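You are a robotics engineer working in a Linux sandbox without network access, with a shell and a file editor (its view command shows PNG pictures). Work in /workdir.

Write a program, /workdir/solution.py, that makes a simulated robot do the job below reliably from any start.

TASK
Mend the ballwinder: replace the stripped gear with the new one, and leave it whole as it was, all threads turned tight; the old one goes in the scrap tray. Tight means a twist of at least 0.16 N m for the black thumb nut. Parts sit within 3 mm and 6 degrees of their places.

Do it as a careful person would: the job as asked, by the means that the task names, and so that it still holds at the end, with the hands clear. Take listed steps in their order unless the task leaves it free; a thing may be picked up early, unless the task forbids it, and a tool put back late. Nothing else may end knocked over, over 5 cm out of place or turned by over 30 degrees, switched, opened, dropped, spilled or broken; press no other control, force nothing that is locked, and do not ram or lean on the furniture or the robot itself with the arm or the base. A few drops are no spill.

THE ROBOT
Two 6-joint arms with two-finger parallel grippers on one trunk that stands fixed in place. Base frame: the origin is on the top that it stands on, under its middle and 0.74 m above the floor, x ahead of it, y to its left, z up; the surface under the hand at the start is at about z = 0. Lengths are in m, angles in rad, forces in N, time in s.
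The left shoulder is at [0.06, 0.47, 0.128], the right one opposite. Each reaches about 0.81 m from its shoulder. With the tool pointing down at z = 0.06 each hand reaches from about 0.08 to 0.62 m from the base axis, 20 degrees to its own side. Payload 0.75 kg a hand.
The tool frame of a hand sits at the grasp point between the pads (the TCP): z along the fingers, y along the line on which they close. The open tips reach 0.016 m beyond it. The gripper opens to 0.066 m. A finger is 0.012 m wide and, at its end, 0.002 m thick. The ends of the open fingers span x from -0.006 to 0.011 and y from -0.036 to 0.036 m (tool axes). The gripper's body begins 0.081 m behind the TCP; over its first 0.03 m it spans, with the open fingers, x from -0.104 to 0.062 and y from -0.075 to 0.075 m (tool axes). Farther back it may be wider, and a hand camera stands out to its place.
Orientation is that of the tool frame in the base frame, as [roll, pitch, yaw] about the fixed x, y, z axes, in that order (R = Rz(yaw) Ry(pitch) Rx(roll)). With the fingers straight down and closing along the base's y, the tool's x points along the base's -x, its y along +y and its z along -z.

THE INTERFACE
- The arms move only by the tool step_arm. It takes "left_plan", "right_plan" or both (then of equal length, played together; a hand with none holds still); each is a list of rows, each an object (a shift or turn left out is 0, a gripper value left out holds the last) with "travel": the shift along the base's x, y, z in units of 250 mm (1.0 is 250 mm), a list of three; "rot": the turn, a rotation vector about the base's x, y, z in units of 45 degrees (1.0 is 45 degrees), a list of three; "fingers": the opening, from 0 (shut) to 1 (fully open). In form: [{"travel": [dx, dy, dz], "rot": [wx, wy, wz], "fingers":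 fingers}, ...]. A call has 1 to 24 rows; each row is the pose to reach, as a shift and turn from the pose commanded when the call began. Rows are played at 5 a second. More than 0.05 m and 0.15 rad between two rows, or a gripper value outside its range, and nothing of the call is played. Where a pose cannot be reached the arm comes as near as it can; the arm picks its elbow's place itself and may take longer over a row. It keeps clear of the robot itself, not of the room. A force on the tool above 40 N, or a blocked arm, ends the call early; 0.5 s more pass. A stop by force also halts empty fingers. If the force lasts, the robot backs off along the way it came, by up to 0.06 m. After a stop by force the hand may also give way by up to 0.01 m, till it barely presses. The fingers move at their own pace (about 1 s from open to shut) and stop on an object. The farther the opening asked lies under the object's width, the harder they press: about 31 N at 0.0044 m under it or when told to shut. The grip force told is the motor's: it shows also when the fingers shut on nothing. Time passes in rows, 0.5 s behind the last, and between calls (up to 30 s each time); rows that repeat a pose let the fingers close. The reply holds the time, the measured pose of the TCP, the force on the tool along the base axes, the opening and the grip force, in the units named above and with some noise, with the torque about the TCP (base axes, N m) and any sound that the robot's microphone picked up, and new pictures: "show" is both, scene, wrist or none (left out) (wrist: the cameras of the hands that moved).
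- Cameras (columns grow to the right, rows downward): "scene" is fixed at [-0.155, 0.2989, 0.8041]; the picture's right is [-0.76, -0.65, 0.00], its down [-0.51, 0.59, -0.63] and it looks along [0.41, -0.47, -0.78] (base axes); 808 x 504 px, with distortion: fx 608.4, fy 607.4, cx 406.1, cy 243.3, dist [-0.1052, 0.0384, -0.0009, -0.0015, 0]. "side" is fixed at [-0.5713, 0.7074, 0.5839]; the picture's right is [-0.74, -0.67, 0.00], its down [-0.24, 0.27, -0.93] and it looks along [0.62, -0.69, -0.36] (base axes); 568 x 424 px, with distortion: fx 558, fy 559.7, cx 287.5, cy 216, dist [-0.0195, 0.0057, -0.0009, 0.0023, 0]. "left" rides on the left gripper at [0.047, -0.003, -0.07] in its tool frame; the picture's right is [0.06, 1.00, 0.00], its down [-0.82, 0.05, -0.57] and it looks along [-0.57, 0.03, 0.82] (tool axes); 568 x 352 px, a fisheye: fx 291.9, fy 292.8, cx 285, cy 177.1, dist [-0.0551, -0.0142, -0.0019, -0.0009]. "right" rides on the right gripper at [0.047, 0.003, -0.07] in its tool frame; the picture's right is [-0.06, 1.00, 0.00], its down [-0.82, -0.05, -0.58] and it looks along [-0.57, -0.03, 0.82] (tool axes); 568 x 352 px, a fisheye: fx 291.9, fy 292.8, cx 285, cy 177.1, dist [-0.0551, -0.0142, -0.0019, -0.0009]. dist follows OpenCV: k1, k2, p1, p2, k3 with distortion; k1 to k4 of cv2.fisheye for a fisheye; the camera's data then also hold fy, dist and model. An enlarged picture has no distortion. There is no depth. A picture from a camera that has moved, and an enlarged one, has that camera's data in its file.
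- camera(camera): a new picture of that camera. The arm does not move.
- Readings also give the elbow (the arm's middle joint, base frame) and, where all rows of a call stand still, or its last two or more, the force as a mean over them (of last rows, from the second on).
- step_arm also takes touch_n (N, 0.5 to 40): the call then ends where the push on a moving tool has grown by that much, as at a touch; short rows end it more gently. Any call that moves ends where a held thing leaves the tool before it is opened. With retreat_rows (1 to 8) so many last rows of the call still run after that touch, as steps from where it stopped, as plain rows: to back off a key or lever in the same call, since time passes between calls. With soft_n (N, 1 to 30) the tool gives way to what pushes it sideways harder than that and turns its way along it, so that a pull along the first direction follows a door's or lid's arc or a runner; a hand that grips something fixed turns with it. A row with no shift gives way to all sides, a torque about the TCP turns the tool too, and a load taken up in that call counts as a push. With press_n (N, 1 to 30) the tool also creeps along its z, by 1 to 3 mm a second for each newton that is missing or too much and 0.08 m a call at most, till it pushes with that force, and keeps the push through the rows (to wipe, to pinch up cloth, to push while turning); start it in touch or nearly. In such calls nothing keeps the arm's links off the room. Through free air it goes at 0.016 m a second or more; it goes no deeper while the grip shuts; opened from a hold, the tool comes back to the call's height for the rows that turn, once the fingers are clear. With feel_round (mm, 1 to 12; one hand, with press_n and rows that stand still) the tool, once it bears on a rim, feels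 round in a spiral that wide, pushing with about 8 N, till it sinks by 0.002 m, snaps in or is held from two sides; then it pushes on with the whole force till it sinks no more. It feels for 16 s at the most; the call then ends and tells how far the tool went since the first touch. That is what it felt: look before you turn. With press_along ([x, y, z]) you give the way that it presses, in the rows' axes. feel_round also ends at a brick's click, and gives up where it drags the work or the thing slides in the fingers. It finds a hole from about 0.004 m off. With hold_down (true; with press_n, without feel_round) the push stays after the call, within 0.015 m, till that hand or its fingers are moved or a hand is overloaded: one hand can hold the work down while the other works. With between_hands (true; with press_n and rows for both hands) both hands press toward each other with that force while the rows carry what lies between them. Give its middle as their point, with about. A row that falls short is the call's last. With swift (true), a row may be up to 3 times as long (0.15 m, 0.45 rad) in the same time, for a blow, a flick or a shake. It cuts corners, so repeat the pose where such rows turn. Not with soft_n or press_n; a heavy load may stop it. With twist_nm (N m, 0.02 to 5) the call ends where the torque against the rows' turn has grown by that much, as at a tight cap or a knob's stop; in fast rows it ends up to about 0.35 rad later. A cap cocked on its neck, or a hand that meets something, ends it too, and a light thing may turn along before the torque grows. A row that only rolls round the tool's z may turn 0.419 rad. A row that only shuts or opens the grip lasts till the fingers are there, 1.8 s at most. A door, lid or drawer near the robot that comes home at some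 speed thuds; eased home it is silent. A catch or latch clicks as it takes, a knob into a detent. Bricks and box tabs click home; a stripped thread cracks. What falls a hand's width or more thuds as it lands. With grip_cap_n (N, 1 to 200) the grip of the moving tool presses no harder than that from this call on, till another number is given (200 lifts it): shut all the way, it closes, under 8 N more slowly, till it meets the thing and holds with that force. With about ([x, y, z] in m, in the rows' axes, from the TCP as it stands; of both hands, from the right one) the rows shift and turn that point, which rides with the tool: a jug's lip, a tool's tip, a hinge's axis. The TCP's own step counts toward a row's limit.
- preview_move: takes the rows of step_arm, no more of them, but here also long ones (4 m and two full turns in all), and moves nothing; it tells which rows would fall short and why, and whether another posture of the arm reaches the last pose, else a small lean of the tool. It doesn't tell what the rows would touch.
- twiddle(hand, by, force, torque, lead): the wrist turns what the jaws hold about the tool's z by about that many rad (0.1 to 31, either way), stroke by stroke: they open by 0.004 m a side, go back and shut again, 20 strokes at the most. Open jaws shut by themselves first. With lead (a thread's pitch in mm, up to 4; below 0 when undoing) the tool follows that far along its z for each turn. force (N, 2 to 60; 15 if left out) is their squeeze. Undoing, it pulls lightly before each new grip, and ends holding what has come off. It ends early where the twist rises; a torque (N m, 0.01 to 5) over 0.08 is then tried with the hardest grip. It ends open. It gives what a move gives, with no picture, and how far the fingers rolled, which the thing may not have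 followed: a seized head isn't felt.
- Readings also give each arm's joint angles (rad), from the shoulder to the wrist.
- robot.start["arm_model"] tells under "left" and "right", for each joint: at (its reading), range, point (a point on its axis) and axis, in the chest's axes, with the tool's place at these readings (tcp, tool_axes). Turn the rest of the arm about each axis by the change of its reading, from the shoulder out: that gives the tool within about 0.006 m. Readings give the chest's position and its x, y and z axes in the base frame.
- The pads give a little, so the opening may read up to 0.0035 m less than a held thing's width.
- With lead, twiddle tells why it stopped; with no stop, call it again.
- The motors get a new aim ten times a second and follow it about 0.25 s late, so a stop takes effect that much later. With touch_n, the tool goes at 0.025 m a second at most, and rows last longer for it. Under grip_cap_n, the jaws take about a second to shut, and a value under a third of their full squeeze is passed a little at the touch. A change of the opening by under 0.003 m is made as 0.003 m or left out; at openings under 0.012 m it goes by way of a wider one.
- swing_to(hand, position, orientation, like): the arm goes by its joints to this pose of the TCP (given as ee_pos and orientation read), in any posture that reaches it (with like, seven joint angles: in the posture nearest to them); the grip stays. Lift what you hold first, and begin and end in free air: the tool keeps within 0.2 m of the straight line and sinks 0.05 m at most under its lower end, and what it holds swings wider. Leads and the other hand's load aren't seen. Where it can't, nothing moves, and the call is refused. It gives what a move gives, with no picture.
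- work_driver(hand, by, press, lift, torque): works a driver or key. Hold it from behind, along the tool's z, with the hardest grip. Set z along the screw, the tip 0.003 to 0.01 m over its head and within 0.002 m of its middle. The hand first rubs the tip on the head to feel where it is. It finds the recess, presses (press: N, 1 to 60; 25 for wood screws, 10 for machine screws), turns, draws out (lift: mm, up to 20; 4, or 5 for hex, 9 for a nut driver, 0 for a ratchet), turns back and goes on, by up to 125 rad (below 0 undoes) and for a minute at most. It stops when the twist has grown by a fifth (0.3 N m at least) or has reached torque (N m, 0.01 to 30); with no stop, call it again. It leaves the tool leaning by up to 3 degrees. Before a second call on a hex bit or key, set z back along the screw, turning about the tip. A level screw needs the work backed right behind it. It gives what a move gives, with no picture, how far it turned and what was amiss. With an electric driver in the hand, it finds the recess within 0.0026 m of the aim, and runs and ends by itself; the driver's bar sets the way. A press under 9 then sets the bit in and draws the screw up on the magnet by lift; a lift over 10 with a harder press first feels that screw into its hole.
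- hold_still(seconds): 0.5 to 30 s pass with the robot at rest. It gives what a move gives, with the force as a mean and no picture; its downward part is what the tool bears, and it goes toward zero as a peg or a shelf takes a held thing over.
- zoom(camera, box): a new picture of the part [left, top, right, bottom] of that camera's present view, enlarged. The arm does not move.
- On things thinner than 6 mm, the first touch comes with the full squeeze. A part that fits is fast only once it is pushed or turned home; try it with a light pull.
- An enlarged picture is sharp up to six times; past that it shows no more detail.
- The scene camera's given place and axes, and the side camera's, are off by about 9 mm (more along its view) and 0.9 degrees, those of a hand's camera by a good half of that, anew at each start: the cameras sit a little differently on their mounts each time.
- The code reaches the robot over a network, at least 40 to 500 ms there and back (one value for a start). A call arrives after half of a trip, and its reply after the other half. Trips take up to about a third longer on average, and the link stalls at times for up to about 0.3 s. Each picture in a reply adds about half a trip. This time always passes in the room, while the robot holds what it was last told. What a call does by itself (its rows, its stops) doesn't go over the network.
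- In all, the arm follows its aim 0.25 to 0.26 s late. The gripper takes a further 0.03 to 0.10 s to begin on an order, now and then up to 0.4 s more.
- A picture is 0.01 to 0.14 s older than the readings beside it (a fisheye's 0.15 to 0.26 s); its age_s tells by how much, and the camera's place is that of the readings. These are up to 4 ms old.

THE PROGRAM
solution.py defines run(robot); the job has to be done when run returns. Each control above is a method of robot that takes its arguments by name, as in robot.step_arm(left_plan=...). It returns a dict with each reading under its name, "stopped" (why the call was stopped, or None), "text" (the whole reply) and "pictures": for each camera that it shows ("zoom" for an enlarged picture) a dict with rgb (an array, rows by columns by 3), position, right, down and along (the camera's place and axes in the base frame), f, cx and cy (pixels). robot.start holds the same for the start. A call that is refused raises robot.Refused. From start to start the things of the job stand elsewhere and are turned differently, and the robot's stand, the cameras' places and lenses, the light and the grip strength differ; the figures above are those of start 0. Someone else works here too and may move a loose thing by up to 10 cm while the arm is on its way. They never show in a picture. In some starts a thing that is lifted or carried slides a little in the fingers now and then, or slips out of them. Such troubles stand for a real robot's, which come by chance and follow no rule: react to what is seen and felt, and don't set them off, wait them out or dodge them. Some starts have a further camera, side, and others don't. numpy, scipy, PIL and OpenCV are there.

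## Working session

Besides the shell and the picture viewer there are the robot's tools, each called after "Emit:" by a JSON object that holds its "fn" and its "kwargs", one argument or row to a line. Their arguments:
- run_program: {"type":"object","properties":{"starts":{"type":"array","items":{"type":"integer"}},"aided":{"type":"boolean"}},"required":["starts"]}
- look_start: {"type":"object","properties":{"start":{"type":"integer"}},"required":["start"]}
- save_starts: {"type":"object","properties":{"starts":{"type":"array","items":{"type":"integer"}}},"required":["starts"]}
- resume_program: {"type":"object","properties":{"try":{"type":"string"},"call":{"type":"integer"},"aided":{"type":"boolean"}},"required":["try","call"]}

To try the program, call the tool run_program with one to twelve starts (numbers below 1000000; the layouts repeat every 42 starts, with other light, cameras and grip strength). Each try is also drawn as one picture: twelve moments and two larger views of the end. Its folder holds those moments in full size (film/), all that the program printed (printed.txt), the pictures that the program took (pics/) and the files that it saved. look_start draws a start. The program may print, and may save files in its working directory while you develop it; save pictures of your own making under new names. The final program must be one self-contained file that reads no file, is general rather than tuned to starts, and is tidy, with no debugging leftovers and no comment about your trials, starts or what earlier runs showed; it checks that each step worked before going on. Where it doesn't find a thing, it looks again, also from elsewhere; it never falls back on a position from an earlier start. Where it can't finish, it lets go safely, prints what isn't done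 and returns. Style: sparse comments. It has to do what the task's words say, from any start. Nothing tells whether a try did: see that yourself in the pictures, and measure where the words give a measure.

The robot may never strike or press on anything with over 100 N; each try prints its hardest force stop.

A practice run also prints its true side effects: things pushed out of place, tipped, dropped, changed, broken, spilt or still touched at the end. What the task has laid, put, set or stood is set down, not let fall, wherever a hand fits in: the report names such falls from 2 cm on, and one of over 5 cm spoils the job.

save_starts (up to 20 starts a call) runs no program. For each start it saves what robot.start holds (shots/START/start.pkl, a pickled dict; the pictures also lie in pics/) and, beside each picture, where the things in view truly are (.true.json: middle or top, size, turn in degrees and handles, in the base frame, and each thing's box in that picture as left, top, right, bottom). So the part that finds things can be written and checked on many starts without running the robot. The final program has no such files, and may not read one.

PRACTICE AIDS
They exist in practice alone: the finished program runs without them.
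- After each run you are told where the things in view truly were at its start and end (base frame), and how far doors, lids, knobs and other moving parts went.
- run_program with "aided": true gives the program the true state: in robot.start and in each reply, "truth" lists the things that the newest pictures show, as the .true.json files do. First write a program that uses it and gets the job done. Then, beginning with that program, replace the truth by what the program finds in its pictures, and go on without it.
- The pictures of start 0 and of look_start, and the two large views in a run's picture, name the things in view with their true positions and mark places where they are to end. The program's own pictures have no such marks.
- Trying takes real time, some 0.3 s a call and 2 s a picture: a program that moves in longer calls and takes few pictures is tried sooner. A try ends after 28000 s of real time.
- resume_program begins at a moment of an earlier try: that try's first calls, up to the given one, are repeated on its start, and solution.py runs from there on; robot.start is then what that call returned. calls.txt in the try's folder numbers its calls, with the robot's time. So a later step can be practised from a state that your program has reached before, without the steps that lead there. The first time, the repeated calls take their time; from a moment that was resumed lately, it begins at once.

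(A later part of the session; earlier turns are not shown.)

```bash
cd /workdir && cat src/e_*.py
```

```text
from d_hand import *  # BUILD
from devlog import *  # BUILD


# ---------------------------------------------------------------- the bench: what lies where, and ways between

BODY = np.array([(0.06, y, *post) for y in (-0.47, 0.47) for post in ((0.02, 0.105), (0.15, 0.06))]
                + [(0, 0, 0.06, 0.047), (0, 0, 0.1, 0.037)]
                + [(-0.28 * (z - 0.09), 0, z, 0.022) for z in np.arange(0.12, 0.6, 0.03)])


def clearance(T, balls, posts):
    """The least distance between balls that ride on T and upright posts (x, y, top, r)."""
    d = apply(T, balls[:, :3])[:, None] - posts[:, :3]
    aside, above = np.hypot(d[..., 0], d[..., 1]) - posts[:, 3], d[..., 2]
    distance = np.where((aside > 0) & (above > 0), np.hypot(aside, above), np.maximum(aside, above))
    return (distance - balls[:, 3:]).min()


class Bench:
    def __init__(self, robot):
        self.robot, self.belief = robot, Belief()
        self.winder = Winder(self.belief)
        self.hands = [Hand(robot, name, self.belief) for name in ("left", "right")]
        self.parts = make_parts()
        self.base, self.train, self.tray, self.cone, self.crank, *self.nuts, self.bridge, self.old, self.new = self.parts
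        self.cameras = {name: View(picture).stated for name, picture in robot.start["pictures"].items()
                        if name in ("scene", "side")}
        for part in (self.base, self.train, self.cone, self.crank, *self.nuts, self.bridge, self.old):
            part.parent, part.local, part.fast = self.winder, part.home, True
        self.base.lost, self.work, self.outward = True, None, 0
        self.setbacks, self.chance = 0, np.random.default_rng(0)
        self.bare, self.leaflet = np.zeros(GRID.shape[:2], bool), np.zeros((0, 4))

    def others(self, *parts):
        return [p for p in self.parts if p.local is not None and not p.lost and p not in parts]

    def fixed_sights(self):
        for name, camera in self.cameras.items():
            yield Sight([View(self.robot.camera(camera=name)["pictures"][name])], camera, [(ROBOT, inv(camera), 0)])

    def align(self, sight, frame, cover):
        """Fit a shift of the frame that carries the camera and one of the winder; the bridge has a little play."""
        marks = [p for p in (self.base, self.bridge, *self.nuts) if p.parent is self.winder and p is not self.work]
        winder, mount, screens = self.winder.pose, inv(frame) @ sight.camera, sight.hiding(self.others(*marks))
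        cover = block_diag(cover, np.diag([0.4 * MM, 0.4 * MM, 0.2 * DEG]) ** 2)

        def layout(x):
            T = inv(moved(frame, x[:6]) @ mount) @ moved(winder, np.r_[x[6:8], 0, 0, 0, x[8]])
            return [(p.shape, T @ (flat(*x[9:11], 0, x[11]) @ p.home if p is self.bridge else p.home)) for p in marks]

        x, cover, score = fit(sight.views, layout, seek(sight.view, layout, cover, screens), cover, screens)
        return x[:9], cover[:9, :9], score

    def look(self, hand):
        """A hand's pictures; where they show the winder, hand and winder are placed anew by them."""
        sight, belief = hand.sight(), self.belief
        sight.shows_winder = False
        if self.work is not self.cone:
            self.miss(sight, [self.cone])
        in_view = sample(sight.open_pixels(), sight.pixels(apply(self.winder.pose, self.base.dots))).mean()
        if self.base.lost or in_view < 0.12:
            trace(self, "look", hand, sight, "no winder")  # DEV
            return sight
        belief.loosen(self.winder.block, [0.5 * MM, 0.5 * MM, 0.2 * DEG])
        B = np.r_[hand.error_basis(hand.q), np.eye(len(belief.mean))[self.winder.block]]
        tries = []
        for slid in (0, 12):
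            doubt = np.array([MM, MM, 0.3 * DEG]) * slid
            x, cover, score = self.align(sight, hand.pose, B @ belief.cover @ B.T + np.diag(np.pad(doubt, (6, 0)) ** 2))
            tries.append((score - 0.004 * slid, x, cover, doubt))
            if score > 0.62:
                break
        score, x, cover, doubt = max(tries, key=lambda m: m[0])
        if score > 0.4:
            belief.loosen(self.winder.block, doubt)
            belief.learn(B, x, cover)
            sight.camera, sight.shows_winder = hand.pose @ hand.mount, True
        trace(self, "look", hand, sight, fg(x[:6]), f(x[6:] / [MM, MM, DEG]), *["%.2f" % t[0] for t in tries])  # DEV
        return sight

    def locate(self, sight, part, sigma, least=0.42):
        others = self.others(part, self.tray)
        frame = part.parent.pose if part.parent in self.hands else flat(*part.pose[:3, 3], yaw_of(part.pose))
        score, T = sight.match(part, part.pose, sigma, others, frame)
        found = score > least and sight.share(part.tone, part, T, others) > 0.3
        trace(self, "locate", part, T, "%.2f %.2f" % (score, sight.share(part.tone, part, T, others)), found)  # DEV
        if found:
            part.place(T, part.parent)
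        return found

    def guesses(self, sight, part, tilts, near=None, within=0.25):
        """The poses that a loose part may have by this picture, best first: (edge score, contrast, pose)."""
        found = []
        for tilt in tilts:
            spots = sight.spot(part, part.rests(tilt), self.others(part, self.base, self.tray), near, within)
            for contrast, T in spots[:3]:
                if contrast > 0.6:
                    frame = pose(apply(T, part.middle))
                    ray = (sight.camera - frame)[:3, 3]
                    perched = self.footprint([self.base], 0.03)[cell_of(frame[:3, 3])]
                    cover = np.diag(sigmas([3, 3, 1], [10, 10, 8] if perched or part is self.crank else [2, 2, 8]) ** 2)
                    cover[:3, :3] += np.outer(ray, ray) * (0.015 * perched / ray[2]) ** 2
                    lift = pose(ray * 0.012 * perched / ray[2])
                    score, fine = sight.match(part, lift @ T, cover, self.others(part, self.tray), lift @ frame)
                    found.append((score, contrast, fine if score > 0.4 else T))
        return sorted(found, key=lambda m: -m[0] - m[1] / 2)

    def pick_out(self, sight, part):
        """Search a picture for a part that stands on the table."""
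        for score, contrast, T in self.guesses(sight, part, part.tilts[:1]):
            trace(self, "spot", part, T, "%.2f %.2f" % (contrast, score))  # DEV
            if contrast > 0.85 and (part is self.tray or contrast > 1.15 or contrast + score > 1.55):
                part.place(T, None)
                return True
        return False

    def hover(self, p, height, hand=None):
        """Bring a hand to look at a point, with the fingers at least this high over it; None if it can't."""
        hand = hand or min(self.hands, key=lambda h: h.reach(pose(p)))
        self.make_room(hand)
        for rise in height + np.array([0, 0.03, 0.06, 0.1]):
            poses = [down(p + (0, 0, rise), hand.bearing(p) + roll) @ pose((rise / 2, 0, 0))
                     for roll in np.arange(-2.5, 2.6, 0.5)]
            index, room = self.roomiest(hand, poses, OPEN)
            if room > 0.01:
                self.travel(hand, poses[index], OPEN)
                return hand

    def lookouts(self, near):
        """Pictures from the fixed cameras, then from hands that go and look, the nearest places first."""
        self.make_room()
        yield from self.fixed_sights()
        y = self.winder.pose[1, 3]
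        places = [np.array([x, np.clip(y + dy, -0.22, 0.22), 0]) for dy in (0, 0.14, -0.14, 0.3, -0.3) for x in (0.08, 0.24)]
        for p in sorted(places, key=lambda p: norm(p - near)):
            if hand := self.hover(p, 0.17):
                yield self.look(hand)

    def inspect(self, part, p):
        """Go and see whether and how the part lies near p, or has dropped on its pins."""
        last, self.work = part.pose, part
        part.lost, part.parked = True, False
        for height, within, least in ((0.125, 0.16, 0.35), (0.06, 0.05, 0.5)):
            hand = self.hover(p, height)
            if not hand:
                break
            sight = self.look(hand)
            found = self.guesses(sight, part, part.tilts, p, within)
            for score, contrast, T in found[:3]:  # DEV
                trace(self, "spot", part, T, "tilt %.0f %.2f %.2f" % (tilt_of(T) / DEG, contrast, score))  # DEV
            score, _, T = found[0] if found else (0, 0, last)
            part.parent, part.local = self.winder, raised(part.home, 3 * MM)
            sigma = sigmas([0.5, 0.5, 5], [1, 1, 1 if part is self.bridge else 8])
            part.lost = False
            if not self.locate(sight, part, sigma, max(score - 0.05, 0.5)):
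                part.lost = score < least
                part.place(last if part.lost else T, None)
            if part.lost:
                break
            p = part.centre
        part.fast &= part.lost or part.parent is self.winder
        self.work = None
        return not part.lost

    def find(self, part):
        near = part.centre * (1, 1, 0)
        if part is self.tray:
            part.lost = not any(self.pick_out(sight, part) for sight in self.lookouts(near))
        elif not self.inspect(part, near):
            for sight in self.lookouts(near):
                found = self.guesses(sight, part, part.tilts, near, 0.4)
                if found and self.inspect(part, apply(found[0][2], part.middle)):
                    break
        if part.lost:
            raise Trouble(f"the {part.name} is nowhere to be seen")

    def miss(self, sight, parts):
        """Mark as lost those of the loose parts in whose place bare wood shows."""
        for part in parts:
            if part in self.others() and not part.parent:
                part.lost = sight.share("wood", part, part.pose) - sight.share(part.tone, part, part.pose) > 0.6
                d = sight.share("wood", part, part.pose) - sight.share(part.tone, part, part.pose)  # DEV
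                trace(self, "wood", part.name, "%.2f" % d, "GONE" * int(part.lost)) if d > 0.1 else 0  # DEV

    def find_winder(self):
        riders = [p for p in (self.cone, self.crank, *self.nuts, self.train) if p.parent is self.winder][:4]
        for sight in self.lookouts(self.winder.pose[:3, 3]):
            found = [(contrast + np.mean([sight.share(p.tone, p, W @ p.home) for p in riders]), W)
                     for contrast, T in sight.spot(self.base, spins(36)[:18], [])[:8]
                     for W in (T @ turn for turn in spins(2)) if W[0, 1] * self.outward >= 0]
            score, W = max(found, key=lambda m: m[0], default=(0, None))
            trace(self, "winder", *["%.2f" % m[0] for m in sorted(found, key=lambda m: -m[0])[::4]])  # DEV
            if score > 0.95:
                break
        else:
            raise Trouble("the ballwinder is nowhere to be seen")
        self.base.lost = False
        self.belief.loosen(self.winder.block, [10 * MM, 10 * MM, 2 * DEG], 0)
        self.belief.mean[self.winder.block] = *W[:2, 3], yaw_of(W)
        cover = np.diag(np.r_[sigmas(0.1, 0.01), 6 * MM, 6 * MM, 4 * DEG] ** 2)
        self.belief.mean[self.winder.block] += self.align(sight, sight.camera, cover)[0][6:]

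    def survey(self):
        for hand in self.hands:
            hand.go(self.resting(hand), opening=OPEN)
        for hand in self.hands:
            for views in (hand.sight().views, [View(self.robot.start["pictures"][hand.name])]):
                mount = find_mount(views, hand.opening, hand.stated_mount)
                if mount is not None:
                    hand.mount = mount
                    break
            else:
                raise Trouble(f"the {hand.name} camera doesn't show its fingers")
        self.find_winder()
        fixed, sights = list(self.fixed_sights()), []
        for hand in self.hands:
            end = min((nut.pose for nut in self.nuts), key=hand.reach)
            sights.append(self.look(hand))
            self.hover(end[:3, 3], 0.14, hand)
            sights.append(self.look_at_winder(hand))
            self.rest(hand)
        for name, sight in zip(self.cameras, fixed):
            x, _, score = self.align(sight, sight.camera, np.diag(np.r_[sigmas(9, 0.9), [1e-4] * 3] ** 2))
            trace(self, "camera", name, fg(x[:6]), "%.2f" % score)  # DEV
            if score > 0.4:
                sight.camera = self.cameras[name] = moved(sight.camera, x[:6])
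        self.map_table(sights + fixed[:1])
        for part in (self.tray, self.new):
            if not any(self.pick_out(sight, part) for sight in chain(sights, fixed, self.lookouts(self.cone.centre))):
                raise Trouble(f"the {part.name} is nowhere to be seen")

    def look_at_winder(self, hand):
        """Look, from higher up if need be, till the winder is recognised."""
        start = hand.pose
        for rise in (0, 0.03, 0.07, 0.12):
            if rise:
                hand.go(raised(start, rise))
                self.belief.loosen(self.winder.block, [rise / 8, rise / 8, rise])
            sight = self.look(hand)
            if sight.shows_winder:
                return sight
        self.base.lost = True
        raise Trouble("the ballwinder can't be made out")

    def footprint(self, parts, margin):
        mask = np.zeros(GRID.shape[:2], np.uint8)
        for part in parts:
            cells = np.transpose(cell_of(apply(part.pose, part.corners))[::-1])
            cv2.fillConvexPoly(mask, cv2.convexHull(np.int32(cells)), 1)
        return grown(mask, round(margin / CELL)) > 0

    def map_table(self, sights):
        """Where bare wood shows, and posts for the leaflet, which leans away from the winder."""
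        wood = np.max([sight.plan("wood") for sight in sights], 0) > 0.5
        self.bare = cv2.medianBlur(np.uint8(wood), 5) > 0
        elsewhere = ~self.bare & ~self.footprint([self.base], 0.02) & (np.linalg.norm(GRID, axis=-1) > 0.08)
        print_ = np.max([sight.plan("green") for sight in sights], 0) > 0.7
        sheet = GRID[::4, ::4][(elsewhere & (grown(np.uint8(print_ & elsewhere), 15) > 0))[::4, ::4]]
        if len(sheet):
            away = sheet - self.winder.pose[:3, 3]
            foot = min(away, key=norm)
            sheet[:, 2] = np.clip(2 * (away @ foot / norm(foot) - norm(foot)), 0, 0.25) + 0.02
            self.leaflet = np.pad(sheet, ((0, 0), (0, 1)), constant_values=0.008)

    def free_place(self, hand, part, rests, *grips):
        """Where on bare table the held part can lie in one of these ways, with room for the hand now and in the grips."""
        free = self.bare & ~self.footprint(self.others(part), CELL) & (np.linalg.norm(GRID, axis=-1) > 0.075)
        room = cv2.distanceTransform(np.uint8(free), cv2.DIST_L2, 5) * CELL
        margin = {self.cone: 0.05, self.bridge: 0.025}.get(part, 0.035)
        home = apply(self.winder.pose, part.home[:3, 3] * (1, 1, 0))
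        cells = GRID[::2, ::2].reshape(-1, 3)
        reach = np.linalg.norm(cells[:, :2] - hand.shoulder[:2], axis=1)
        cells = cells[(cells[:, 0] > -0.01) & (cells[:, 0] < home[0] + 0.12) & (reach > 0.19) & (reach < 0.5)]
        merit = np.array([np.minimum(room[cell_of(cells[:, None] + apply(T, part.dots))].min(1), margin) for T in rests])
        merit -= 0.04 * np.linalg.norm(cells - home, axis=1)
        balls, posts = hand.balls(part.width + 0.02)[:HAND], self.posts(hand)
        best, most = None, -np.inf
        for _ in range(600):
            i, j = np.unravel_index(merit.argmax(), merit.shape)
            if merit[i, j] <= max(most, 0):
                break
            T = pose(cells[j]) @ rests[i]
            tools = [T @ grip for grip in (inv(part.local), *grips)]
            total = merit[i, j] - max(3 * max(0.015 - clearance(U, balls, posts), 0) + hand.strain(U) for U in tools)
            if total > most and all(hand.reaches([U]) for U in tools):
                best, most = T, total
            merit[i, np.linalg.norm(cells - cells[j], axis=1) < 0.03] = 0
        if most < -0.02:
            raise Trouble(f"there is no room to put the {part.name} down")
        trace(self, "place", part.name, f(best[:2, 3] / MM), "%.0f %.0f" % (yaw_of(best) / DEG, most / MM))  # DEV
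        return best

    def posts(self, hand, *but):
        dots = [np.pad(apply(p.pose, p.dots), ((0, 0), (0, 1))) for p in self.others(hand.held, *but)]
        other, = (h for h in self.hands if h is not hand)
        balls = other.balls(other.opening)
        tops = apply(other.pose, balls[:, :3]) + balls[:, 3:] * (0, 0, 1)
        return np.vstack([BODY, self.leaflet, np.c_[tops, balls[:, 3]], *dots])

    def roomiest(self, hand, poses, opening, *but):
        """The index of the pose within reach that has most room, less the wrist's strain, and that figure.

        After setbacks chance has a say, so that the same poor choice isn't made again.
        """
        balls, posts = hand.balls(opening)[:HAND], self.posts(hand, *but)
        rooms = np.array([min(clearance(T, balls, posts), 0.025) - hand.strain(T) for T in poses])
        order = np.argsort(self.chance.normal(-rooms, max(self.setbacks - 1, 0) * 2 * MM))
        return next(((i, rooms[i]) for i in order if hand.reaches([poses[i]])), (0, -1))

    def route(self, hand, goal, opening):
        """Poses of a low way from above the hand to above the goal that keeps clear of things."""
        start = hand.pose
        turn = hand.roll(goal) - hand.roll(start) + wrap(hand.bearing(goal[:3, 3]) - hand.bearing(start[:3, 3]))
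        way = gap(start, moved(goal, np.r_[0, 0, 0, 0, 0, -turn]))
        balls, posts = hand.balls(opening), np.r_[self.posts(hand), [(0, 0, 0.012, 1)]]
        if not hand.held and self.cone.local is not None and not self.cone.parent:
            posts = np.r_[posts, [(*self.cone.centre[:2], 0.09, 0.13)]]  # someone may move it meanwhile
        first, last = (max(clearance(T, balls, posts), 4 * MM) for T in (start, goal))
        length = norm(way[:2]) + 0.05 * abs(turn)
        ways = []
        for level in min(way[2], 0) + np.array([0, 0.02, 0.04, 0.06, 0.09, 0.12, 0.16, 0.2]):
            for bow in (0, 0.04, -0.04, 0.09):
                for begin, end in ((0, 1), (0, 0.4), (0.6, 1)):
                    heights = max(level, 0), max(level, way[2])
                    cost = heights[0] + heights[1] / 2 + abs(bow) / 2 + 0.01 * (begin - end)
                    ways.append((cost, heights, bow, begin, end))
        best, least = None, np.inf
        for cost, heights, bow, begin, end in sorted(ways):
            count = int(max((norm(way[:2]) + 2 * abs(bow)) / 0.015, abs(turn) / (end - begin) / 0.2)) + 3
            poses, lack = [], 0
            for s in np.linspace(0, 1, count):
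                T = moved(start, np.r_[s * way[:2], np.interp(s, (0, 1), heights), s * way[3:]])
                poses.append(moved(T, np.r_[bow * np.sin(np.pi * s), 0, 0, 0, 0, turn * ramp(s, begin, end)]))
                wanted = min(0.018, first + s * length / 3, last + (1 - s) * length / 3)
                lack = max(lack, wanted - clearance(poses[-1], balls, posts))
                if cost + 20 * lack >= least:
                    break
            else:
                if hand.reaches(poses[::3]):
                    best, least = poses, cost + 20 * lack
                    worst = lack  # DEV
        if best is None:
            raise Trouble(f"the {hand.name} arm can't reach there")
        trace(self, "route", hand.name, f(goal[:3, 3] / MM), "roll %.1f lack %.0f z" % (hand.roll(goal), worst / MM), f([best[0][2, 3] / MM, best[-1][2, 3] / MM]))  # DEV
        return best

    def travel(self, hand, goal, opening=None):
        corners = [hand.pose, *self.route(hand, goal, opening or hand.opening), goal]
        legs = [gap(a, b) for a, b in zip(corners, corners[1:])]
        rows = np.cumsum([0] + [max(norm(d[:2]) / 0.03, abs(d[2]) / 0.02, norm(d[3:]) / 0.135, 1e-6) for d in legs])
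        marks = np.interp(np.linspace(0, rows[-1], int(rows[-1]) + 2), rows, np.arange(len(rows)))[:-1]
        poses = [moved(corners[int(m)], legs[int(m)] * (m % 1)) for m in marks]
        for i in range(0, len(poses) - 1, 20):
            leg = poses[i + 1:i + 21]
            if not hand.play([gap(poses[i], T) for T in leg], opening) or norm(gap(hand.pose, leg[-1])[:3]) > 0.04:
                raise Trouble(f"the {hand.name} arm was stopped on its way")
        hand.go(goal, opening=opening)

    def resting(self, hand):
        p = (0.14, 0.62 * hand.shoulder[1], 0.25)
        return down(p, hand.bearing(p) - 0.4 * hand.shoulder[1], -0.3)

    def rest(self, hand):
        if norm(gap(hand.pose, self.resting(hand))[:3]) > 0.03:
            self.travel(hand, self.resting(hand))

    def make_room(self, hand=None):
        for other in self.hands:
            if other is not hand:
                self.rest(other)
```

```bash
cd /workdir && cat src/f_*.py
```

```text
from e_bench import *  # BUILD


# ---------------------------------------------------------------- taking, carrying and setting down

SLANT = 43 * DEG
SEARCH = [(0, 0), (0, 0)] + [(r * np.cos(2.4 * i), r * np.sin(2.4 * i))
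                             for i, r in enumerate(np.linspace(0.8, 2.2, 10))]


def tool_at(p, yaw):
    return down(p, yaw) @ pose((-PAD, 0, -TIP))


def handle_grip(part, T, lean, turn=0.0):
    """Tool pose for a part that has fallen over, leaning in from the side of its top."""
    return down(apply(T, part.handle), np.arctan2(T[1, 2], T[0, 2]) + turn, -lean) @ pose((-PAD, 0, 5 * MM - TIP))


class Handler(Bench):
    def leeway(self, part):
        yaw = 4 if part is self.bridge else 7
        if part.parent is None:
            return sigmas([7, 7, 2], [*[0.5 if part.parked and part is not self.crank else 3] * 2, yaw])
        if part.parent is not self.winder:
            return sigmas([3, 0.5, 3], [1.2, 5, yaw])
        if part in (self.cone, self.crank):
            return sigmas(1, [1.5, 1.5, yaw])
        return sigmas([0.4, 0.4, 1], [0.7, 0.7, 0.4 if part is self.bridge else yaw])

    def height(self, part):
        """How far the part is above its seat."""
        return part.pose[2, 3] - part.home[2, 3]

    def grips(self, part, headings):
        """Sets of tool poses by which the part can be taken as it lies, the better set first."""
        T, tilt = part.pose, tilt_of(part.pose)
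        if tilt > FALLEN:
            turns = np.arange(0, 360, 15 if tilt > 160 * DEG else 180) * DEG
            return [[handle_grip(part, T, SLANT, turn) for turn in (turns if len(turns) > 2 else [0])],
                    [handle_grip(part, T, 0, turn) for turn in turns]]
        frame = T @ pose((0, 0, part.tips))
        if tilt < 7 * DEG:
            frame = flat(*frame[:3, 3], yaw_of(T))
        tools = [frame @ tool_at((0, 0, 0), h * DEG) for h in headings or part.headings or range(0, 360, 15)]
        return [[U for U in tools if abs(U[2, 1]) < 0.15] or tools, tools]

    def reach_for(self, hand, part, headings=None):
        """Bring the open fingers round a part."""
        self.work, opening = part, min(part.width + 20 * MM, OPEN)
        for tools in self.grips(part, headings):
            index, room = self.roomiest(hand, tools, opening, part)
            if room > 0:
                break
        tool, grip = tools[index], inv(part.pose) @ tools[index]
        at = lambda height: raised(moved(tool, gap(tool, part.pose @ grip) * (1, 1, 1, 0, 0, 1)), height)
        over = min(part.top - tool[2, 3] + TIP, 24 * MM) + 8 * MM
        if not self.cone.parent and part is not self.cone and tool[2, 3] + over < 0.09:
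            if norm(self.cone.centre - part.centre) < 0.2:
                self.travel(hand, at(0.12 - tool[2, 3]), opening)
                self.sight_work(hand, part)
        self.travel(hand, at(over + 0.025), opening)
        for height, across, tries in ((over, 2, 2), (0, 1.5, 2), (0, 0.8, 5)):
            self.sight_work(hand, part)
            hand.settle(at(height), across * MM, 2 * across * MM, 1.2 * across * DEG, tries)
        trace(self, "hand", hand, "round")  # DEV

    def sight_work(self, hand, part):
        sight = self.look_at_winder(hand) if part.parent else self.look(hand)
        part.lost = not (self.track(sight, part) or part.fast)
        for thing in (part, self.cone):
            if thing.lost:
                raise Trouble(f"the {thing.name} isn't where it was")

    def track(self, sight, part):
        return any(self.locate(sight, part, wider * self.leeway(part), least) for wider, least in ((1, 0.42), (3, 0.52)))

    def grip(self, hand, part, force=200):
        hand.shut(force)
        trace(self, "hand", hand, "shut")  # DEV
        if abs(hand.opening - part.width) > 5 * MM:
            part.lost = True
            raise Trouble(f"the fingers missed the {part.name}")

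    def take(self, hand, part):
        point = part.handle if tilt_of(part.pose) > FALLEN else (0, 0, part.tips)
        part.place(part.pose, hand)
        part.local[1, 3] -= apply(part.local, point)[1]
        hand.held, part.parked = part, False

    def draw_up(self, hand, part, most=16, steer=0.5):
        """Lift the gripped part off its pins or the table, pulling with most newtons at the most."""
        start, was = hand.pose, (part.pose, part.parent)
        way = part.entry - self.height(part) + 4 * MM if part.parent else 0
        self.take(hand, part)
        for _ in range(25):
            miss = gap(hand.pose, start)
            trace(self, "hand", hand, "up")  # DEV
            if -miss[2] >= way:
                break
            if hand.force[2] < -most:
                hand.held = None
                part.place(*was)
                hand.ease()
                raise Trouble(f"the {part.name} won't come off")
            hand.go(moved(hand.pose, np.r_[steer * miss[:2], 3.5 * MM, steer / 2 * miss[3:]]))
        hand.go(raised(hand.pose, 0.012 if way else 0.02), 0.05)
        part.fast = False

    def pick_up(self, part):
        hand = self.hand_for(part)
        self.make_room(hand)
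        across = [(yaw_of(self.winder.pose) - yaw_of(part.pose)) / DEG + turn for turn in (0, 180)]
        self.reach_for(hand, part, across if part.parent and part in (self.old, self.new) else None)
        self.grip(hand, part)
        self.draw_up(hand, part)

    def hand_for(self, part):
        goal = self.tray.pose if part is self.old else self.winder.pose @ part.home
        return min(self.hands, key=lambda hand: np.hypot(hand.reach(part.pose), hand.reach(goal)))

    def carry(self, part, places, over):
        """Bring the held part above the roomiest of the places(), and give that one in the same form."""
        hand = part.parent
        index, _ = self.roomiest(hand, [T @ inv(part.local) for T in places()], part.width + 12 * MM)
        self.travel(hand, raised(places()[index] @ inv(part.local), over))
        return lambda: places()[index]

    def lower(self, part, place, floor, gate=0):
        """Sink in steps, keeping over the place, till the part rests on something or reaches the floor given.

        Just above the gate it waits till it is well in line.
        """
        hand, heights, waits = part.parent, [], 0
        for _ in range(45):
            miss = gap(part.pose, place())
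            height = -miss[2]
            trace(self, "  sink", fg(-miss), f(hand.force))  # DEV
            waiting = 0 < gate and 1.2 * MM < height - gate < 4.5 * MM and norm(miss[:2]) > 0.7 * MM and waits < 6
            waits += waiting
            heights += [] if waiting else [height]
            if height < floor or hand.force[2] > TOUCH or (len(heights) > 5 and heights[-6] - height < 1.5 * MM):
                break
            step = 0 if waiting else np.clip(min(abs(height - gate), height) / 2, 1.5 * MM, 3 * MM)
            hand.go(moved(part.pose, np.r_[np.clip(0.6 * miss[:2], -MM, MM), -step, 0.3 * miss[3:]]) @ inv(part.local))

    def release(self, hand, part, parent):
        part.place(part.pose, parent)
        hand.held = None
        hand.ease()
        hand.open(part.width + 12 * MM)
        part.lost = not (self.track(self.look(hand), part) or part.fast)
        hand.go(raised(hand.pose, part.top - hand.pose[2, 3] + TIP + 0.015), 0.06)
        self.work = None

    def parking(self, part):
        """The places for a held part, as a function; one that had fallen over is stood up as far as the grip allows."""
        hand, up = part.parent, part.local[:3, 2]
        if part is self.old and not self.tray.lost and up[2] < -0.45:
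            return lambda: [flat(*self.tray.pose[:2, 3], 4 * MM) @ turn for turn in spins(24)]
        if part is self.crank and up[2] < -0.45:  # it stays upright with its arm lying on an end of the base
            taken = self.footprint([p for p in self.others(part) if not p.parent], 0.03)
            ends = [flat(151 * MM * end, 33 * MM * side, 0, -end * np.pi / 2) for end in (-1, 1) for side in (-1, 1)]
            ends = [T for T in ends if not taken[cell_of((self.winder.pose @ T)[:3, 3])]
                    and hand.reach(self.winder.pose @ T) < hand.reach(self.winder.pose)]
            if ends:
                return lambda: [self.winder.pose @ T for T in ends]
        if up[2] < -0.45:
            rest, grips = np.eye(4), []
        elif part in (self.cone, self.crank) and hand.pose[2, 2] < -0.9:
            rest, grips = part.pose, [inv(part.pose) @ handle_grip(part, part.pose, SLANT)]
        else:
            rest, grips = down((0, 0, 0), 0, 50 * DEG) @ part.local, []
        T = self.free_place(hand, part, [turn @ part.lying(rest) for turn in spins(24)], *grips)
        return lambda: [T]

    def put_down(self, part):
        hand = part.parent
        self.track(self.look(hand), part)
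        place = self.carry(part, self.parking(part), 0.04)
        sight, into_tray = self.look(hand), self.in_tray(place())
        self.track(sight, part)
        if into_tray:
            self.track(sight, self.tray)
            trace(self, "tray share %.2f" % sight.share("blue", self.tray, self.tray.pose, [part]))  # DEV
            self.tray.lost = sight.share("blue", self.tray, self.tray.pose, [part]) < 0.55
            if self.tray.lost:
                raise Trouble("the tray isn't where it was")
        hand.settle(raised(place() @ inv(part.local), 0.016), 2 * MM, 3 * MM, 2 * DEG, 3)
        self.lower(part, place, -7 * MM)
        if gap(place(), part.pose)[2] > 10 * MM:
            self.bare &= ~self.footprint([part], 0.01)
            self.tray.lost |= into_tray
            raise Trouble(f"something is in the way under the {part.name}")
        part.parked = tilt_of(place()) < DEG and hand.pose[2, 2] < -0.9
        self.release(hand, part, None)
        part.lost |= not part.parked

    def in_tray(self, T):
        return not self.tray.lost and (abs(apply(inv(self.tray.pose) @ T, self.old.middle)) < (0.05, 0.035, 0.025)).all()

    def astray(self, part):
        """Whether a loose part has fallen over, lies on something or is in the hands' way."""
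        if part.parent or part.parked or part is self.tray or (part is self.old and self.in_tray(part.pose)):
            return False
        crowded = self.footprint(self.others(part), 0.055 if part is self.cone else 0)[cell_of(part.centre)]
        return crowded or tilt_of(part.pose) > (30 if part is self.crank else 8) * DEG

    def take_stock(self):
        """Find what has gone from its place, and set it down in good order."""
        if self.base.lost:
            self.find_winder()
        self.miss(next(self.fixed_sights()), self.parts)
        for part in self.parts:
            if part.lost and part.local is not None:
                self.find(part)
        for part in self.others():
            for _ in range(3):
                if not self.astray(part):
                    break
                self.pick_up(part)
                self.put_down(part)
                if part.lost:
                    self.find(part)
            part.parked = tilt_of(part.pose) < FALLEN

    def back_off(self):
        for hand in sorted(self.hands, key=lambda h: bool(h.held)):
            if hand.held:
                hand.ease()
                self.put_down(hand.held)
            elif hand.pose[2, 3] < 0.18:
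                hand.ease()
                hand.open(hand.opening + 12 * MM)
                hand.go(raised(hand.pose, 0.04), 0.06)
            self.rest(hand)
        self.work = None

    def let_go(self):
        """Leave the work safe: set down what is held, where it is if need be, and draw back."""
        try:
            self.back_off()
        except (Trouble, self.robot.Refused):
            for hand in self.hands:
                if hand.held:
                    hand.held = None
                    hand.go(raised(hand.pose, TIP - hand.pose[2, 3]), touch_n=TOUCH)
                hand.open(hand.opening + 12 * MM)
                hand.go(raised(hand.pose, max(0.2 - hand.pose[2, 3], 0)))

    def attempt(self, step):
        for self.setbacks in range(6):
            try:
                if self.setbacks:
                    self.back_off()
                return step()
            except (Trouble, self.robot.Refused) as error:
                print(f"Setback: {error}.")
                trace(self, "SETBACK", error)  # DEV
        raise Trouble("too many setbacks")


# ---------------------------------------------------------------- the job

THREAD = 6 * MM
TIGHT = 0.3


class Job(Handler):
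    def steps(self):
        first, second = self.nuts
        return [("survey the table", self.begin),
                ("take off the cone", lambda: self.remove(self.cone, self.pull_cone)),
                ("take off the nut by the cone", lambda: self.remove(second, self.unscrew)),
                ("take off the crank", lambda: self.remove(self.crank, self.pull_crank)),
                ("take off the nut by the crank", lambda: self.remove(first, self.unscrew)),
                ("take off the bridge", lambda: self.remove(self.bridge, self.pick_up)),
                ("scrap the stripped gear", self.scrap),
                ("fit the new gear", lambda: self.refit(self.new, self.let_seat)),
                ("fit the bridge", lambda: self.refit(self.bridge, self.let_seat)),
                ("tighten the nut by the crank", lambda: self.refit(first, self.screw_down)),
                ("tighten the nut by the cone", lambda: self.refit(second, self.screw_down)),
                ("fit the crank", lambda: self.refit(self.crank, self.press_home)),
                ("fit the cone", lambda: self.refit(self.cone, self.press_home)),
                ("move the hands clear", self.finish)]

    def begin(self):
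        self.survey()
        self.near, self.far = sorted(self.hands, key=lambda h: h.reach(self.nuts[0].pose) - h.reach(self.nuts[1].pose))
        self.outward = np.sign(self.winder.pose[0, 1])

    def finish(self):
        self.make_room()
        self.scrap()
        self.make_room()

    def remove(self, part, loosen):
        self.take_stock()
        if part.parent:
            (loosen if part.fast else self.pick_up)(part)
            self.put_down(part)

    def scrap(self):
        self.take_stock()
        if not self.in_tray(self.old.pose):
            self.pick_up(self.old)
            self.put_down(self.old)
        if self.old.lost or not self.in_tray(self.old.pose):
            raise Trouble("the stripped gear isn't seen in the tray")

    def refit(self, part, fasten):
        self.take_stock()
        if not (part.fast or self.seated(part, THREAD + 2.5 * MM if part in self.nuts else 3 * MM)):
            if tilt_of(part.pose) > FALLEN:
                raise Trouble(f"the {part.name} has fallen over")
            self.pick_up(part)
            self.track(self.look(part.parent), part)
        fasten(part.parent if part.parent in self.hands else self.hand_for(part), part)
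        if not self.seated(part, 3 * MM):
            raise Trouble(f"the {part.name} isn't seen on its seat")
        part.fast = True

    def seated(self, part, height):
        if part.parent is not self.winder or part.lost:
            return False
        turn = wrap(yaw_of(part.local), 2 * np.pi / len(part.headings)) if part.headings else 0
        return self.height(part) < height and max(tilt_of(part.pose), abs(turn)) < 5 * DEG

    def set_tips_on(self, hand, spot):
        """Bring the shut fingertips down on spot()."""
        self.make_room(hand)
        self.travel(hand, raised(spot(), 0.03), 0.03)
        self.look_at_winder(hand)
        hand.shut()
        hand.settle(raised(spot(), 0.008), 1.5 * MM, 3 * MM, 2 * DEG, 4)
        hand.go(raised(spot(), -1 * MM), 0.02)

    def pull_against(self, hand, part, headings, holder, spot, facing, lean):
        """Pull a part off its shaft while the other hand holds the winder down."""
        tips = pose(np.array(spot) * MM, (0, lean * DEG, 0)) @ tool_at((0, 0, 0), facing * self.outward * DEG)
        self.set_tips_on(holder, lambda: self.winder.pose @ tips)
        self.reach_for(hand, part, headings)
        self.grip(hand, part)
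        holder.press(22)
        trace(self, "hand", holder, "push")  # DEV
        self.draw_up(hand, part, 35, 0)
        holder.ease()
        holder.go(raised(holder.pose, 0.025), 0.06)
        self.rest(holder)

    def pull_cone(self, cone):
        heading = 45 * self.outward - yaw_of(cone.local) / DEG
        self.pull_against(self.far, cone, [heading], self.near, (-47, 0, 70), 150, -28)

    def pull_crank(self, crank):
        self.pull_against(self.near, crank, None, self.far, (66, 0, 45), 30, 28)

    def reach_for_nut(self, hand, nut):
        """Bring the fingers round a nut on its stud; gives the widest range of the wrist's roll that is free there."""
        p = apply(self.winder.pose @ nut.home, (0, 0, nut.tips))
        rolls, balls, posts = np.arange(-2.8, 2.81, 0.1), hand.balls(0.034)[:HAND], np.r_[BODY, self.leaflet]
        free = [clearance(tool_at(p, hand.bearing(p) + roll), balls, posts) > 0.02 for roll in rolls]
        spans = [(a, b) for i, a in enumerate(rolls) for j, b in enumerate(rolls)
                 if i + 12 < j < i + 44 and all(free[i:j + 1])]
        if not spans:
            raise Trouble(f"there is no room to turn the {nut.name}")
        low, high = max(spans, key=lambda s: s[1] - s[0] - 0.01 * abs(s[0] + s[1]))
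        if hand.held:
            self.thread_on(nut, nut.entry, 0, 2.3)
            hand.ease()
            nut.place(raised(self.winder.pose @ nut.home, THREAD), self.winder)
            hand.open(nut.width + 11 * MM)
        else:
            self.make_room(hand)
            self.reach_for(hand, nut, [(hand.bearing(p) + np.clip(0, low, high) - yaw_of(nut.pose)) / DEG])
        hand.relax()
        return low, high

    def wind_to(self, hand, nut, roll):
        """Open round the nut, roll the wrist back and centre the fingers again."""
        turn = roll - hand.roll(hand.pose)
        hand.spin(np.linspace(0, turn, int(abs(turn) / 0.44) + 2), nut.width + 11 * MM)
        self.locate(self.look_at_winder(hand), nut, sigmas([0.2, 0.2, 1.5], 0.3))
        nut.local = raised(nut.home, max(self.height(nut), 0))
        reply = hand.reply
        hand.settle(tool_at(apply(nut.pose, (0, 0, nut.tips)), heading(hand.pose)), 1.1 * MM, 2 * MM, 1 * DEG, 4)
        if hand.reply is not reply:
            hand.relax()
        trace(self, "hand", hand, "wound h=%.1f" % (self.height(nut) / MM))  # DEV

    def stroke(self, hand, nut, turn, force, **options):
        """Turn the nut once. A loose one follows a hand that drifts up, and is set back before it is let go."""
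        self.grip(hand, nut, force)
        start = hand.pose
        free = hand.spin(np.linspace(0, turn, 11)[1:], **options)
        trace(self, "drift", f(gap(start, hand.pose)[2] / MM))  # DEV
        if gap(start, hand.pose)[2] > 2.5 * MM:
            hand.settle(tool_at((*nut.pose[:2, 3], start[2, 3] - TIP), heading(hand.pose)), 3 * MM, 2 * MM, 3 * DEG, 4)
        rise = gap(start, hand.pose)[2]
        if rise > 4.5 * MM and self.height(nut) > THREAD - 1.5 * MM:
            nut.local = raised(nut.local, rise)
            self.draw_up(hand, nut, 10)
            raise Trouble(f"the {nut.name} came off its stud")
        return free

    def unscrew(self, nut):
        hand = self.hand_for(nut)
        low, high = self.reach_for_nut(hand, nut)
        advance = (high - low) / (2 * np.pi) * PITCH
        self.wind_to(hand, nut, low)
        before, undone = -MM, max(self.height(nut) - 1.5 * MM, 0)
        self.stroke(hand, nut, 1, 200)
        for _ in range(int(2.5 * THREAD / advance)):
            self.wind_to(hand, nut, low)
            rose, before = self.height(nut) - before > advance / 2, self.height(nut)
            if undone > THREAD and before > THREAD - 0.8 * MM and not rose:
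                self.grip(hand, nut)
                return self.draw_up(hand, nut, 12)
            self.stroke(hand, nut, high - low, 15 if rose else 200)
            undone += advance
        raise Trouble(f"the {nut.name} won't come off")

    def pin_offset(self, sight, part, radius):
        """How far the tip of the part's pin is off its drawn place."""
        tip = Part("pin", "pale", Shape(0.4).ring(0, radius).solid(disc(-1, 0, radius)))
        drawn = raised(self.winder.pose @ part.home, part.entry)
        score, T = sight.match(tip, drawn, sigmas([0.8, 0.8, 0.05], 0.01), [part])
        trace(self, "pin", f(apply(inv(drawn), T[:3, 3]) / MM), "%.2f" % score)  # DEV
        return gap(drawn, T)[:2] * (score > 0.55)

    def thread_on(self, part, gate, depth, pin=None):
        """Lower the held part over its pins, trying a little aside where it lands on them."""
        hand, turns = part.parent, spins(1 if part.headings else 24)
        seat = self.carry(part, lambda: [self.winder.pose @ part.home @ turn for turn in turns],
                          part.entry + (0.045 if pin else 0.022))
        middle = self.pin_offset(self.look_at_winder(hand), part, pin) if pin else 0
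        for offset in SEARCH:
            aim = lambda: flat(*middle + np.array(offset) * MM) @ seat()
            for height, across in ((part.entry + 12 * MM, 1.5), (gate + 8 * MM, 0.8)):
                self.track(self.look_at_winder(hand), part)
                hand.settle(raised(aim(), height) @ inv(part.local), across * MM, 2.5 * MM, across * 0.6 * DEG, 4)
            self.lower(part, aim, depth, gate)
            self.track(self.look(hand), part)
            trace(self, "LANDED", fg(gap(seat(), part.pose)))  # DEV
            if self.height(part) < gate - 3 * MM and (part is not self.bridge or abs(part.pose[2, 0]) < 1.2 * DEG):
                return seat
            hand.ease()
            hand.go(raised(hand.pose, 0.016), 0.03)
        raise Trouble(f"the {part.name} won't go on")

    def let_seat(self, hand, part):
        if hand.held:
            gate = 18 * MM if part is self.bridge else part.entry
            self.lower(part, self.thread_on(part, gate, gate - 5 * MM), -3 * MM)
            self.track(self.look(hand), part)
            self.release(hand, part, self.winder)

    def screw_down(self, hand, nut):
        low, high = self.reach_for_nut(hand, nut)
        advance = (high - low) / (2 * np.pi) * PITCH
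        nut.fast, free, proofs = True, True, 0
        for _ in range(int(2.5 * THREAD / advance)):
            self.wind_to(hand, nut, high - proofs)
            if free and self.height(nut) > advance + 1.2 * MM:
                free = self.stroke(hand, nut, low - high, 12, twist_nm=0.2)
            else:
                proofs = proofs + 1 if self.twist_tight(hand, nut, low) else 0
            if proofs == 2:
                self.release(hand, nut, self.winder)
                if self.seated(nut, 3 * MM):
                    return
                self.unscrew(nut)
                break
        raise Trouble(f"the {nut.name} won't screw down tight")

    def twist_tight(self, hand, nut, low):
        """Turn slowly with the full grip; true once the nut resists with the twist wanted."""
        self.grip(hand, nut)
        free = True
        for _ in range(14):
            left = hand.roll(hand.pose) - low
            if left < 0.05:
                break
            turn = min(left, 2.2 if free else 0.06)
            free &= hand.spin(np.linspace(0, -turn, int(turn / 0.1) + 2)[1:], **({"twist_nm": 0.2} if free else {}))
            trace(self, "hand", hand, "twist")  # DEV
            if hand.torque[2] > TIGHT:
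                hand.spin([0.02])
                return True
        return False

    def press_home(self, hand, part):
        """Press till the part snaps in: by the grip, or failing that with the fingertips on top of it."""
        hand.snapped = False
        if hand.held:
            self.thread_on(part, part.entry, -3 * MM, 3.5 if part is self.crank else None)
            hand.press(28, till_snap=True)
            trace(self, "hand", hand, "SNAP %s h=%.1f" % (hand.snapped, self.height(part) / MM))  # DEV
            part.fast = hand.snapped
            hand.ease()
            self.track(self.look(hand), part)
            self.release(hand, part, self.winder)
        if not (hand.snapped or part.lost):
            crown = (0, 0, part.corners[np.hypot(*part.corners[:, :2].T) < 0.015, 2].max())
            tools = [tool_at(crown, yaw * DEG) for yaw in range(0, 360, 15)]
            self.make_room(hand)
            index, _ = self.roomiest(hand, [raised(part.pose @ T, 0.015) for T in tools], 0.03)
            self.set_tips_on(hand, lambda: flat(*part.pose[:3, 3], yaw_of(part.pose)) @ tools[index])
            hand.press(36, till_snap=True)
            trace(self, "hand", hand, "TIPS SNAP %s" % hand.snapped)  # DEV
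            hand.ease()
            hand.go(raised(hand.pose, 0.03), 0.06)
            hand.open(0.04)
            self.track(self.look_at_winder(hand), part)
            part.fast |= hand.snapped


def run(robot):
    job = Job(robot)
    steps = job.steps()
    for done, (_, step) in enumerate(steps):
        try:
            job.attempt(step)
        except Trouble:
            print("Not done: " + "; ".join(name for name, _ in steps[done:]) + ".")
            return job.let_go()
    print("The ballwinder is mended and the stripped gear is in the scrap tray.")
```

```bash
cd /workdir && cat dev/tr.sh; for r in runs/029_* runs/030_*; do echo "== $r"; grep -B1 LANDED $r/trace.txt | grep -v '^--' | paste - - | sed -E 's/^[0-9]+ locate ([a-z ]+) \[[^]]*\] [0-9.]+ [0-9.]+ (True|False) /\1 \2 /; s/\t[0-9]+ LANDED/ |/' ; done | cut -c1-150
```

```text
#!/bin/bash
# usage: tr.sh RUN from to [grep -v pattern]
awk -v a=$2 -v b=$3 '$2=="====="{k=$3} k>=a&&k<=b' /workdir/runs/$1/trace.txt | grep -vE "${4:-^$}" | sed 's/nut by the crank/nutA/;s/nut by the cone/nutB/;s/-0\.0/0/g;s/\b0\.0\b/0/g;s/\b0\././g'
== runs/029_start0
== runs/029_start22
new gear True true-est [1.8 0.1 -0.2] tilt 0 | [-0.2 -0.9 22.2 -0.5 0.0 0.2]
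bridge True true-est [2.3 0.8 -0.7] tilt 0 | [-0.0 -0.3 17.7 0.0 0.0 -0.1]
bridge True true-est [0.4 0.3 -0.1] tilt 1 | [-0.7 -0.4 17.1 0.2 0.2 -0.2]
bridge True true-est [0.9 0.4 0.2] tilt 0 | [1.5 0.2 17.8 0.1 -0.1 0.2]
bridge True true-est [0.4 0.1 0] tilt 0 | [-0.9 1.7 18.0 0.1 0.0 -0.1]
bridge True true-est [1.1 0.3 0.6] tilt 1 | [-0.6 -1.0 11.4 0.5 0.1 -0.2]
== runs/029_start35
== runs/030_start0
new gear True true-est [-0.4 0.2 0.2] tilt 9 | [-0.1 -1.0 22.9 -9.4 -1.0 -2.2]
bridge True true-est [1 -0.2 0.1] tilt 0 | [-0.8 -1.0 17.9 -0.0 -0.1 0.0]
bridge True true-est [0.9 -0.6 0.1] tilt 0 | [0.6 -1.1 17.9 -0.0 -0.2 0.1]
bridge True true-est [1.6 -0.3 -0.3] tilt 0 | [0.4 0.6 17.3 -0.1 -0.0 0.2]
bridge True true-est [1.7 0.2 0.3] tilt 0 | [-0.2 0.8 12.7 0.1 -0.1 0.1]
nut by the crank True true-est [0.8 -1.1 -0.8] tilt 0 | [0.3 0.8 6.5 0.1 0.2 -0.2]
nut by the cone True true-est [-0.6 -1.2 -1.4] tilt 0 | [0.1 -0.7 7.1 -0.6 0.0 -0.0]
crank True true-est [-0.1 0.6 1.7] tilt 1 | [0.3 -0.8 -0.0 -0.1 -1.9 0.3]
cone True true-est [0.2 0.1 -0.7] tilt 0 | [0.5 0.5 1.7 0.3 -0.2 0.6]
== runs/030_start12
new gear True true-est [-0.7 0.5 0.1] tilt 13 | [0.1 -1.0 25.2 -13.2 -2.5 -1.1]
bridge True true-est [0.2 1 0.6] tilt 0 | [-0.0 0.2 10.4 -0.3 0.1 -0.1]
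nut by the crank True true-est [0.5 0.5 -1] tilt 0 | [-0.2 0.4 6.7 -0.2 -0.2 0.2]
nut by the cone True true-est [0.4 0.9 -0.8] tilt 0 | [-0.1 0.3 12.5 -0.4 -0.1 -0.0]
nut by the cone True true-est [-0.5 1 -1.4] tilt 0 | [-0.2 -0.6 7.1 -0.5 0.1 -0.3]
crank True true-est [0 1.2 2.2] tilt 1 | [1.0 -0.7 12.0 -0.2 -0.3 0.0]
crank True true-est [0.5 1.2 2.1] tilt 2 | [0.8 -1.2 11.9 -0.4 0.1 0.2]
crank True true-est [-0.1 1.1 2.1] tilt 1 | [-0.1 -0.9 -1.1 -0.2 0.0 -0.1]
cone True true-est [0.4 0.8 -1.3] tilt 1 | [-0.1 0.9 2.3 0.6 -0.4 -0.5]
== runs/030_start15
new gear True true-est [0.9 0.4 -0.1] tilt 0 | [-0.4 0.9 21.1 -0.2 -0.0 0.2]
bridge True true-est [2 0.7 0.3] tilt 0 | [0.3 0.0 17.7 -0.1 -0.0 -0.1]
bridge True true-est [1.5 0.2 -0.2] tilt 0 | [-0.2 0.5 17.2 -0.2 -0.0 0.1]
bridge True true-est [2.1 -0 0.1] tilt 0 | [1.0 0.1 17.9 -0.2 0.1 0.1]
bridge True true-est [1.7 0.3 -0.2] tilt 3 | [-1.3 0.9 12.2 3.1 0.1 0.2]
bridge True true-est [2.1 0.6 -0.1] tilt 1 | [0.4 -3.9 24.1 -0.2 -0.1 0.1]
bridge True true-est [1.6 0.3 -0.2] tilt 0 | [0.7 0.6 17.2 -0.1 0.0 -0.1]
bridge True true-est [2.2 0.5 0.1] tilt 0 | [-1.5 -0.8 17.9 -0.1 -0.0 0.2]
bridge True true-est [1.7 0.3 -0] tilt 1 | [1.7 -1.3 18.0 -0.1 -0.2 0.1]
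bridge True true-est [1.9 -0 0.4] tilt 1 | [0.1 0.9 10.6 -0.6 -0.1 0.1]
nut by the crank True true-est [0.4 1.3 -0.9] tilt 0 | [-0.3 0.4 6.6 0.0 -0.1 0.4]
nut by the cone True true-est [0.1 -0.9 -0.6] tilt 0 | [0.1 0.0 9.3 -0.3 0.0 0.0]
nut by the cone True true-est [-0.6 -0.7 -1.1] tilt 0 | [-0.0 -0.7 6.8 -0.4 0.2 -0.3]
crank True true-est [0.5 0.7 1.2] tilt 1 | [0.2 -0.9 -0.2 0.1 -0.0 -0.3]
cone True true-est [-0.4 0.2 -2] tilt 1 | [-0.3 1.1 3.0 0.6 -0.3 0.0]
== runs/030_start17
new gear True true-est [-0.2 0.4 0.2] tilt 1 | [-0.3 -0.2 22.8 0.2 0.1 0.0]
bridge True true-est [0.5 -0.2 0.1] tilt 0 | [0.2 0.5 7.9 0.3 0.2 0.0]
nut by the crank True true-est [0.6 -0.3 -0.7] tilt 0 | [-0.4 0.7 6.4 0.3 -0.1 0.4]
nut by the cone True true-est [-1.5 -0 -1.3] tilt 0 | [-0.3 -0.6 7.0 -0.5 -0.0 -0.5]
crank True true-est [0.2 -0.2 1.5] tilt 0 | [-0.0 -0.6 -0.7 -0.5 0.6 0.2]
cone True true-est [0.2 0.3 -0.7] tilt 1 | [0.6 0.9 1.7 -0.3 -0.5 -2.5]
== runs/030_start2
new gear True true-est [-0.7 1.1 0.1] tilt 0 | [-0.1 -0.8 22.9 -0.3 0.1 0.2]
bridge True true-est [1.3 0.3 0.3] tilt 0 | [-0.3 1.3 12.7 0.3 -0.0 -0.1]
nut by the crank True true-est [0.6 -0.8 -1] tilt 0 | [-0.2 0.6 6.7 0.1 0.0 0.2]
nut by the cone True true-est [0.5 0.1 -1.5] tilt 0 | [-0.1 -0.6 7.2 -0.5 0.0 -0.5]
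crank True true-est [0.4 1 1] tilt 1 | [0.2 -0.8 0.4 -0.7 -1.0 0.1]
cone True true-est [1.2 -0.2 -0.2] tilt 0 | [0.3 1.0 1.2 -0.2 -0.0 0.2]
== runs/030_start22
new gear True true-est [0.8 0 0.1] tilt 0 | [0.0 -0.9 20.9 -0.6 -0.0 -0.3]
== runs/030_start35
new gear True true-est [2.1 0.1 -0.1] tilt 0 | [0.1 -1.1 23.1 -0.4 0.0 -0.3]
bridge True true-est [1 -0.3 0.2] tilt 1 | [-0.3 -0.0 11.8 0.2 0.0 -0.0]
nut by the crank True true-est [0.8 0.6 -0.8] tilt 0 | [-0.4 -0.8 6.5 0.1 -0.0 -0.9]
nut by the cone True true-est [-0.7 -0.9 -1.7] tilt 0 | [0.1 0.7 7.4 0.3 -0.2 0.1]
crank True true-est [-0.1 1.4 1.6] tilt 1 | [-0.0 0.6 -0.5 0.4 0.3 -0.0]
cone True true-est [0.5 -0.1 -1.9] tilt 1 | [1.4 -0.6 15.9 -0.0 -0.1 -0.1]
cone True true-est [0.9 0 -2] tilt 1 | [0.7 0.1 16.0 0.0 -0.3 -0.2]
cone True true-est [0 0.2 -2] tilt 1 | [0.8 0.0 16.0 -0.0 -0.2 0.3]
cone True true-est [0.1 0.1 -2.1] tilt 1 | [-0.3 0.8 16.1 -0.2 -0.2 0.1]
cone True true-est [0.1 -0.1 -2.1] tilt 1 | [0.3 -1.5 3.1 -0.5 0.1 0.2]
== runs/030_start8
new gear True true-est [-1.7 -0 -0.1] tilt 0 | [0.0 0.8 19.1 0.4 -0.2 -0.2]
bridge True true-est [0.5 0.3 -0.1] tilt 1 | [0.3 -0.5 9.1 0.6 0.0 0.2]
nut by the crank True true-est [0.9 0.8 -1.4] tilt 0 | [-0.2 -0.9 7.1 -0.3 0.0 0.1]
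nut by the cone True true-est [-0.6 -1.5 -1.9] tilt 0 | [-0.5 0.7 7.6 0.7 -0.1 -0.0]
crank True true-est [0.2 0.9 2.5] tilt 0 | [0.0 0.5 -1.3 -0.1 3.4 -0.1]
cone True true-est [-0.1 -1.3 -0.1] tilt 0 | [-0.5 0.1 1.1 0.1 -0.1 0.1]
```

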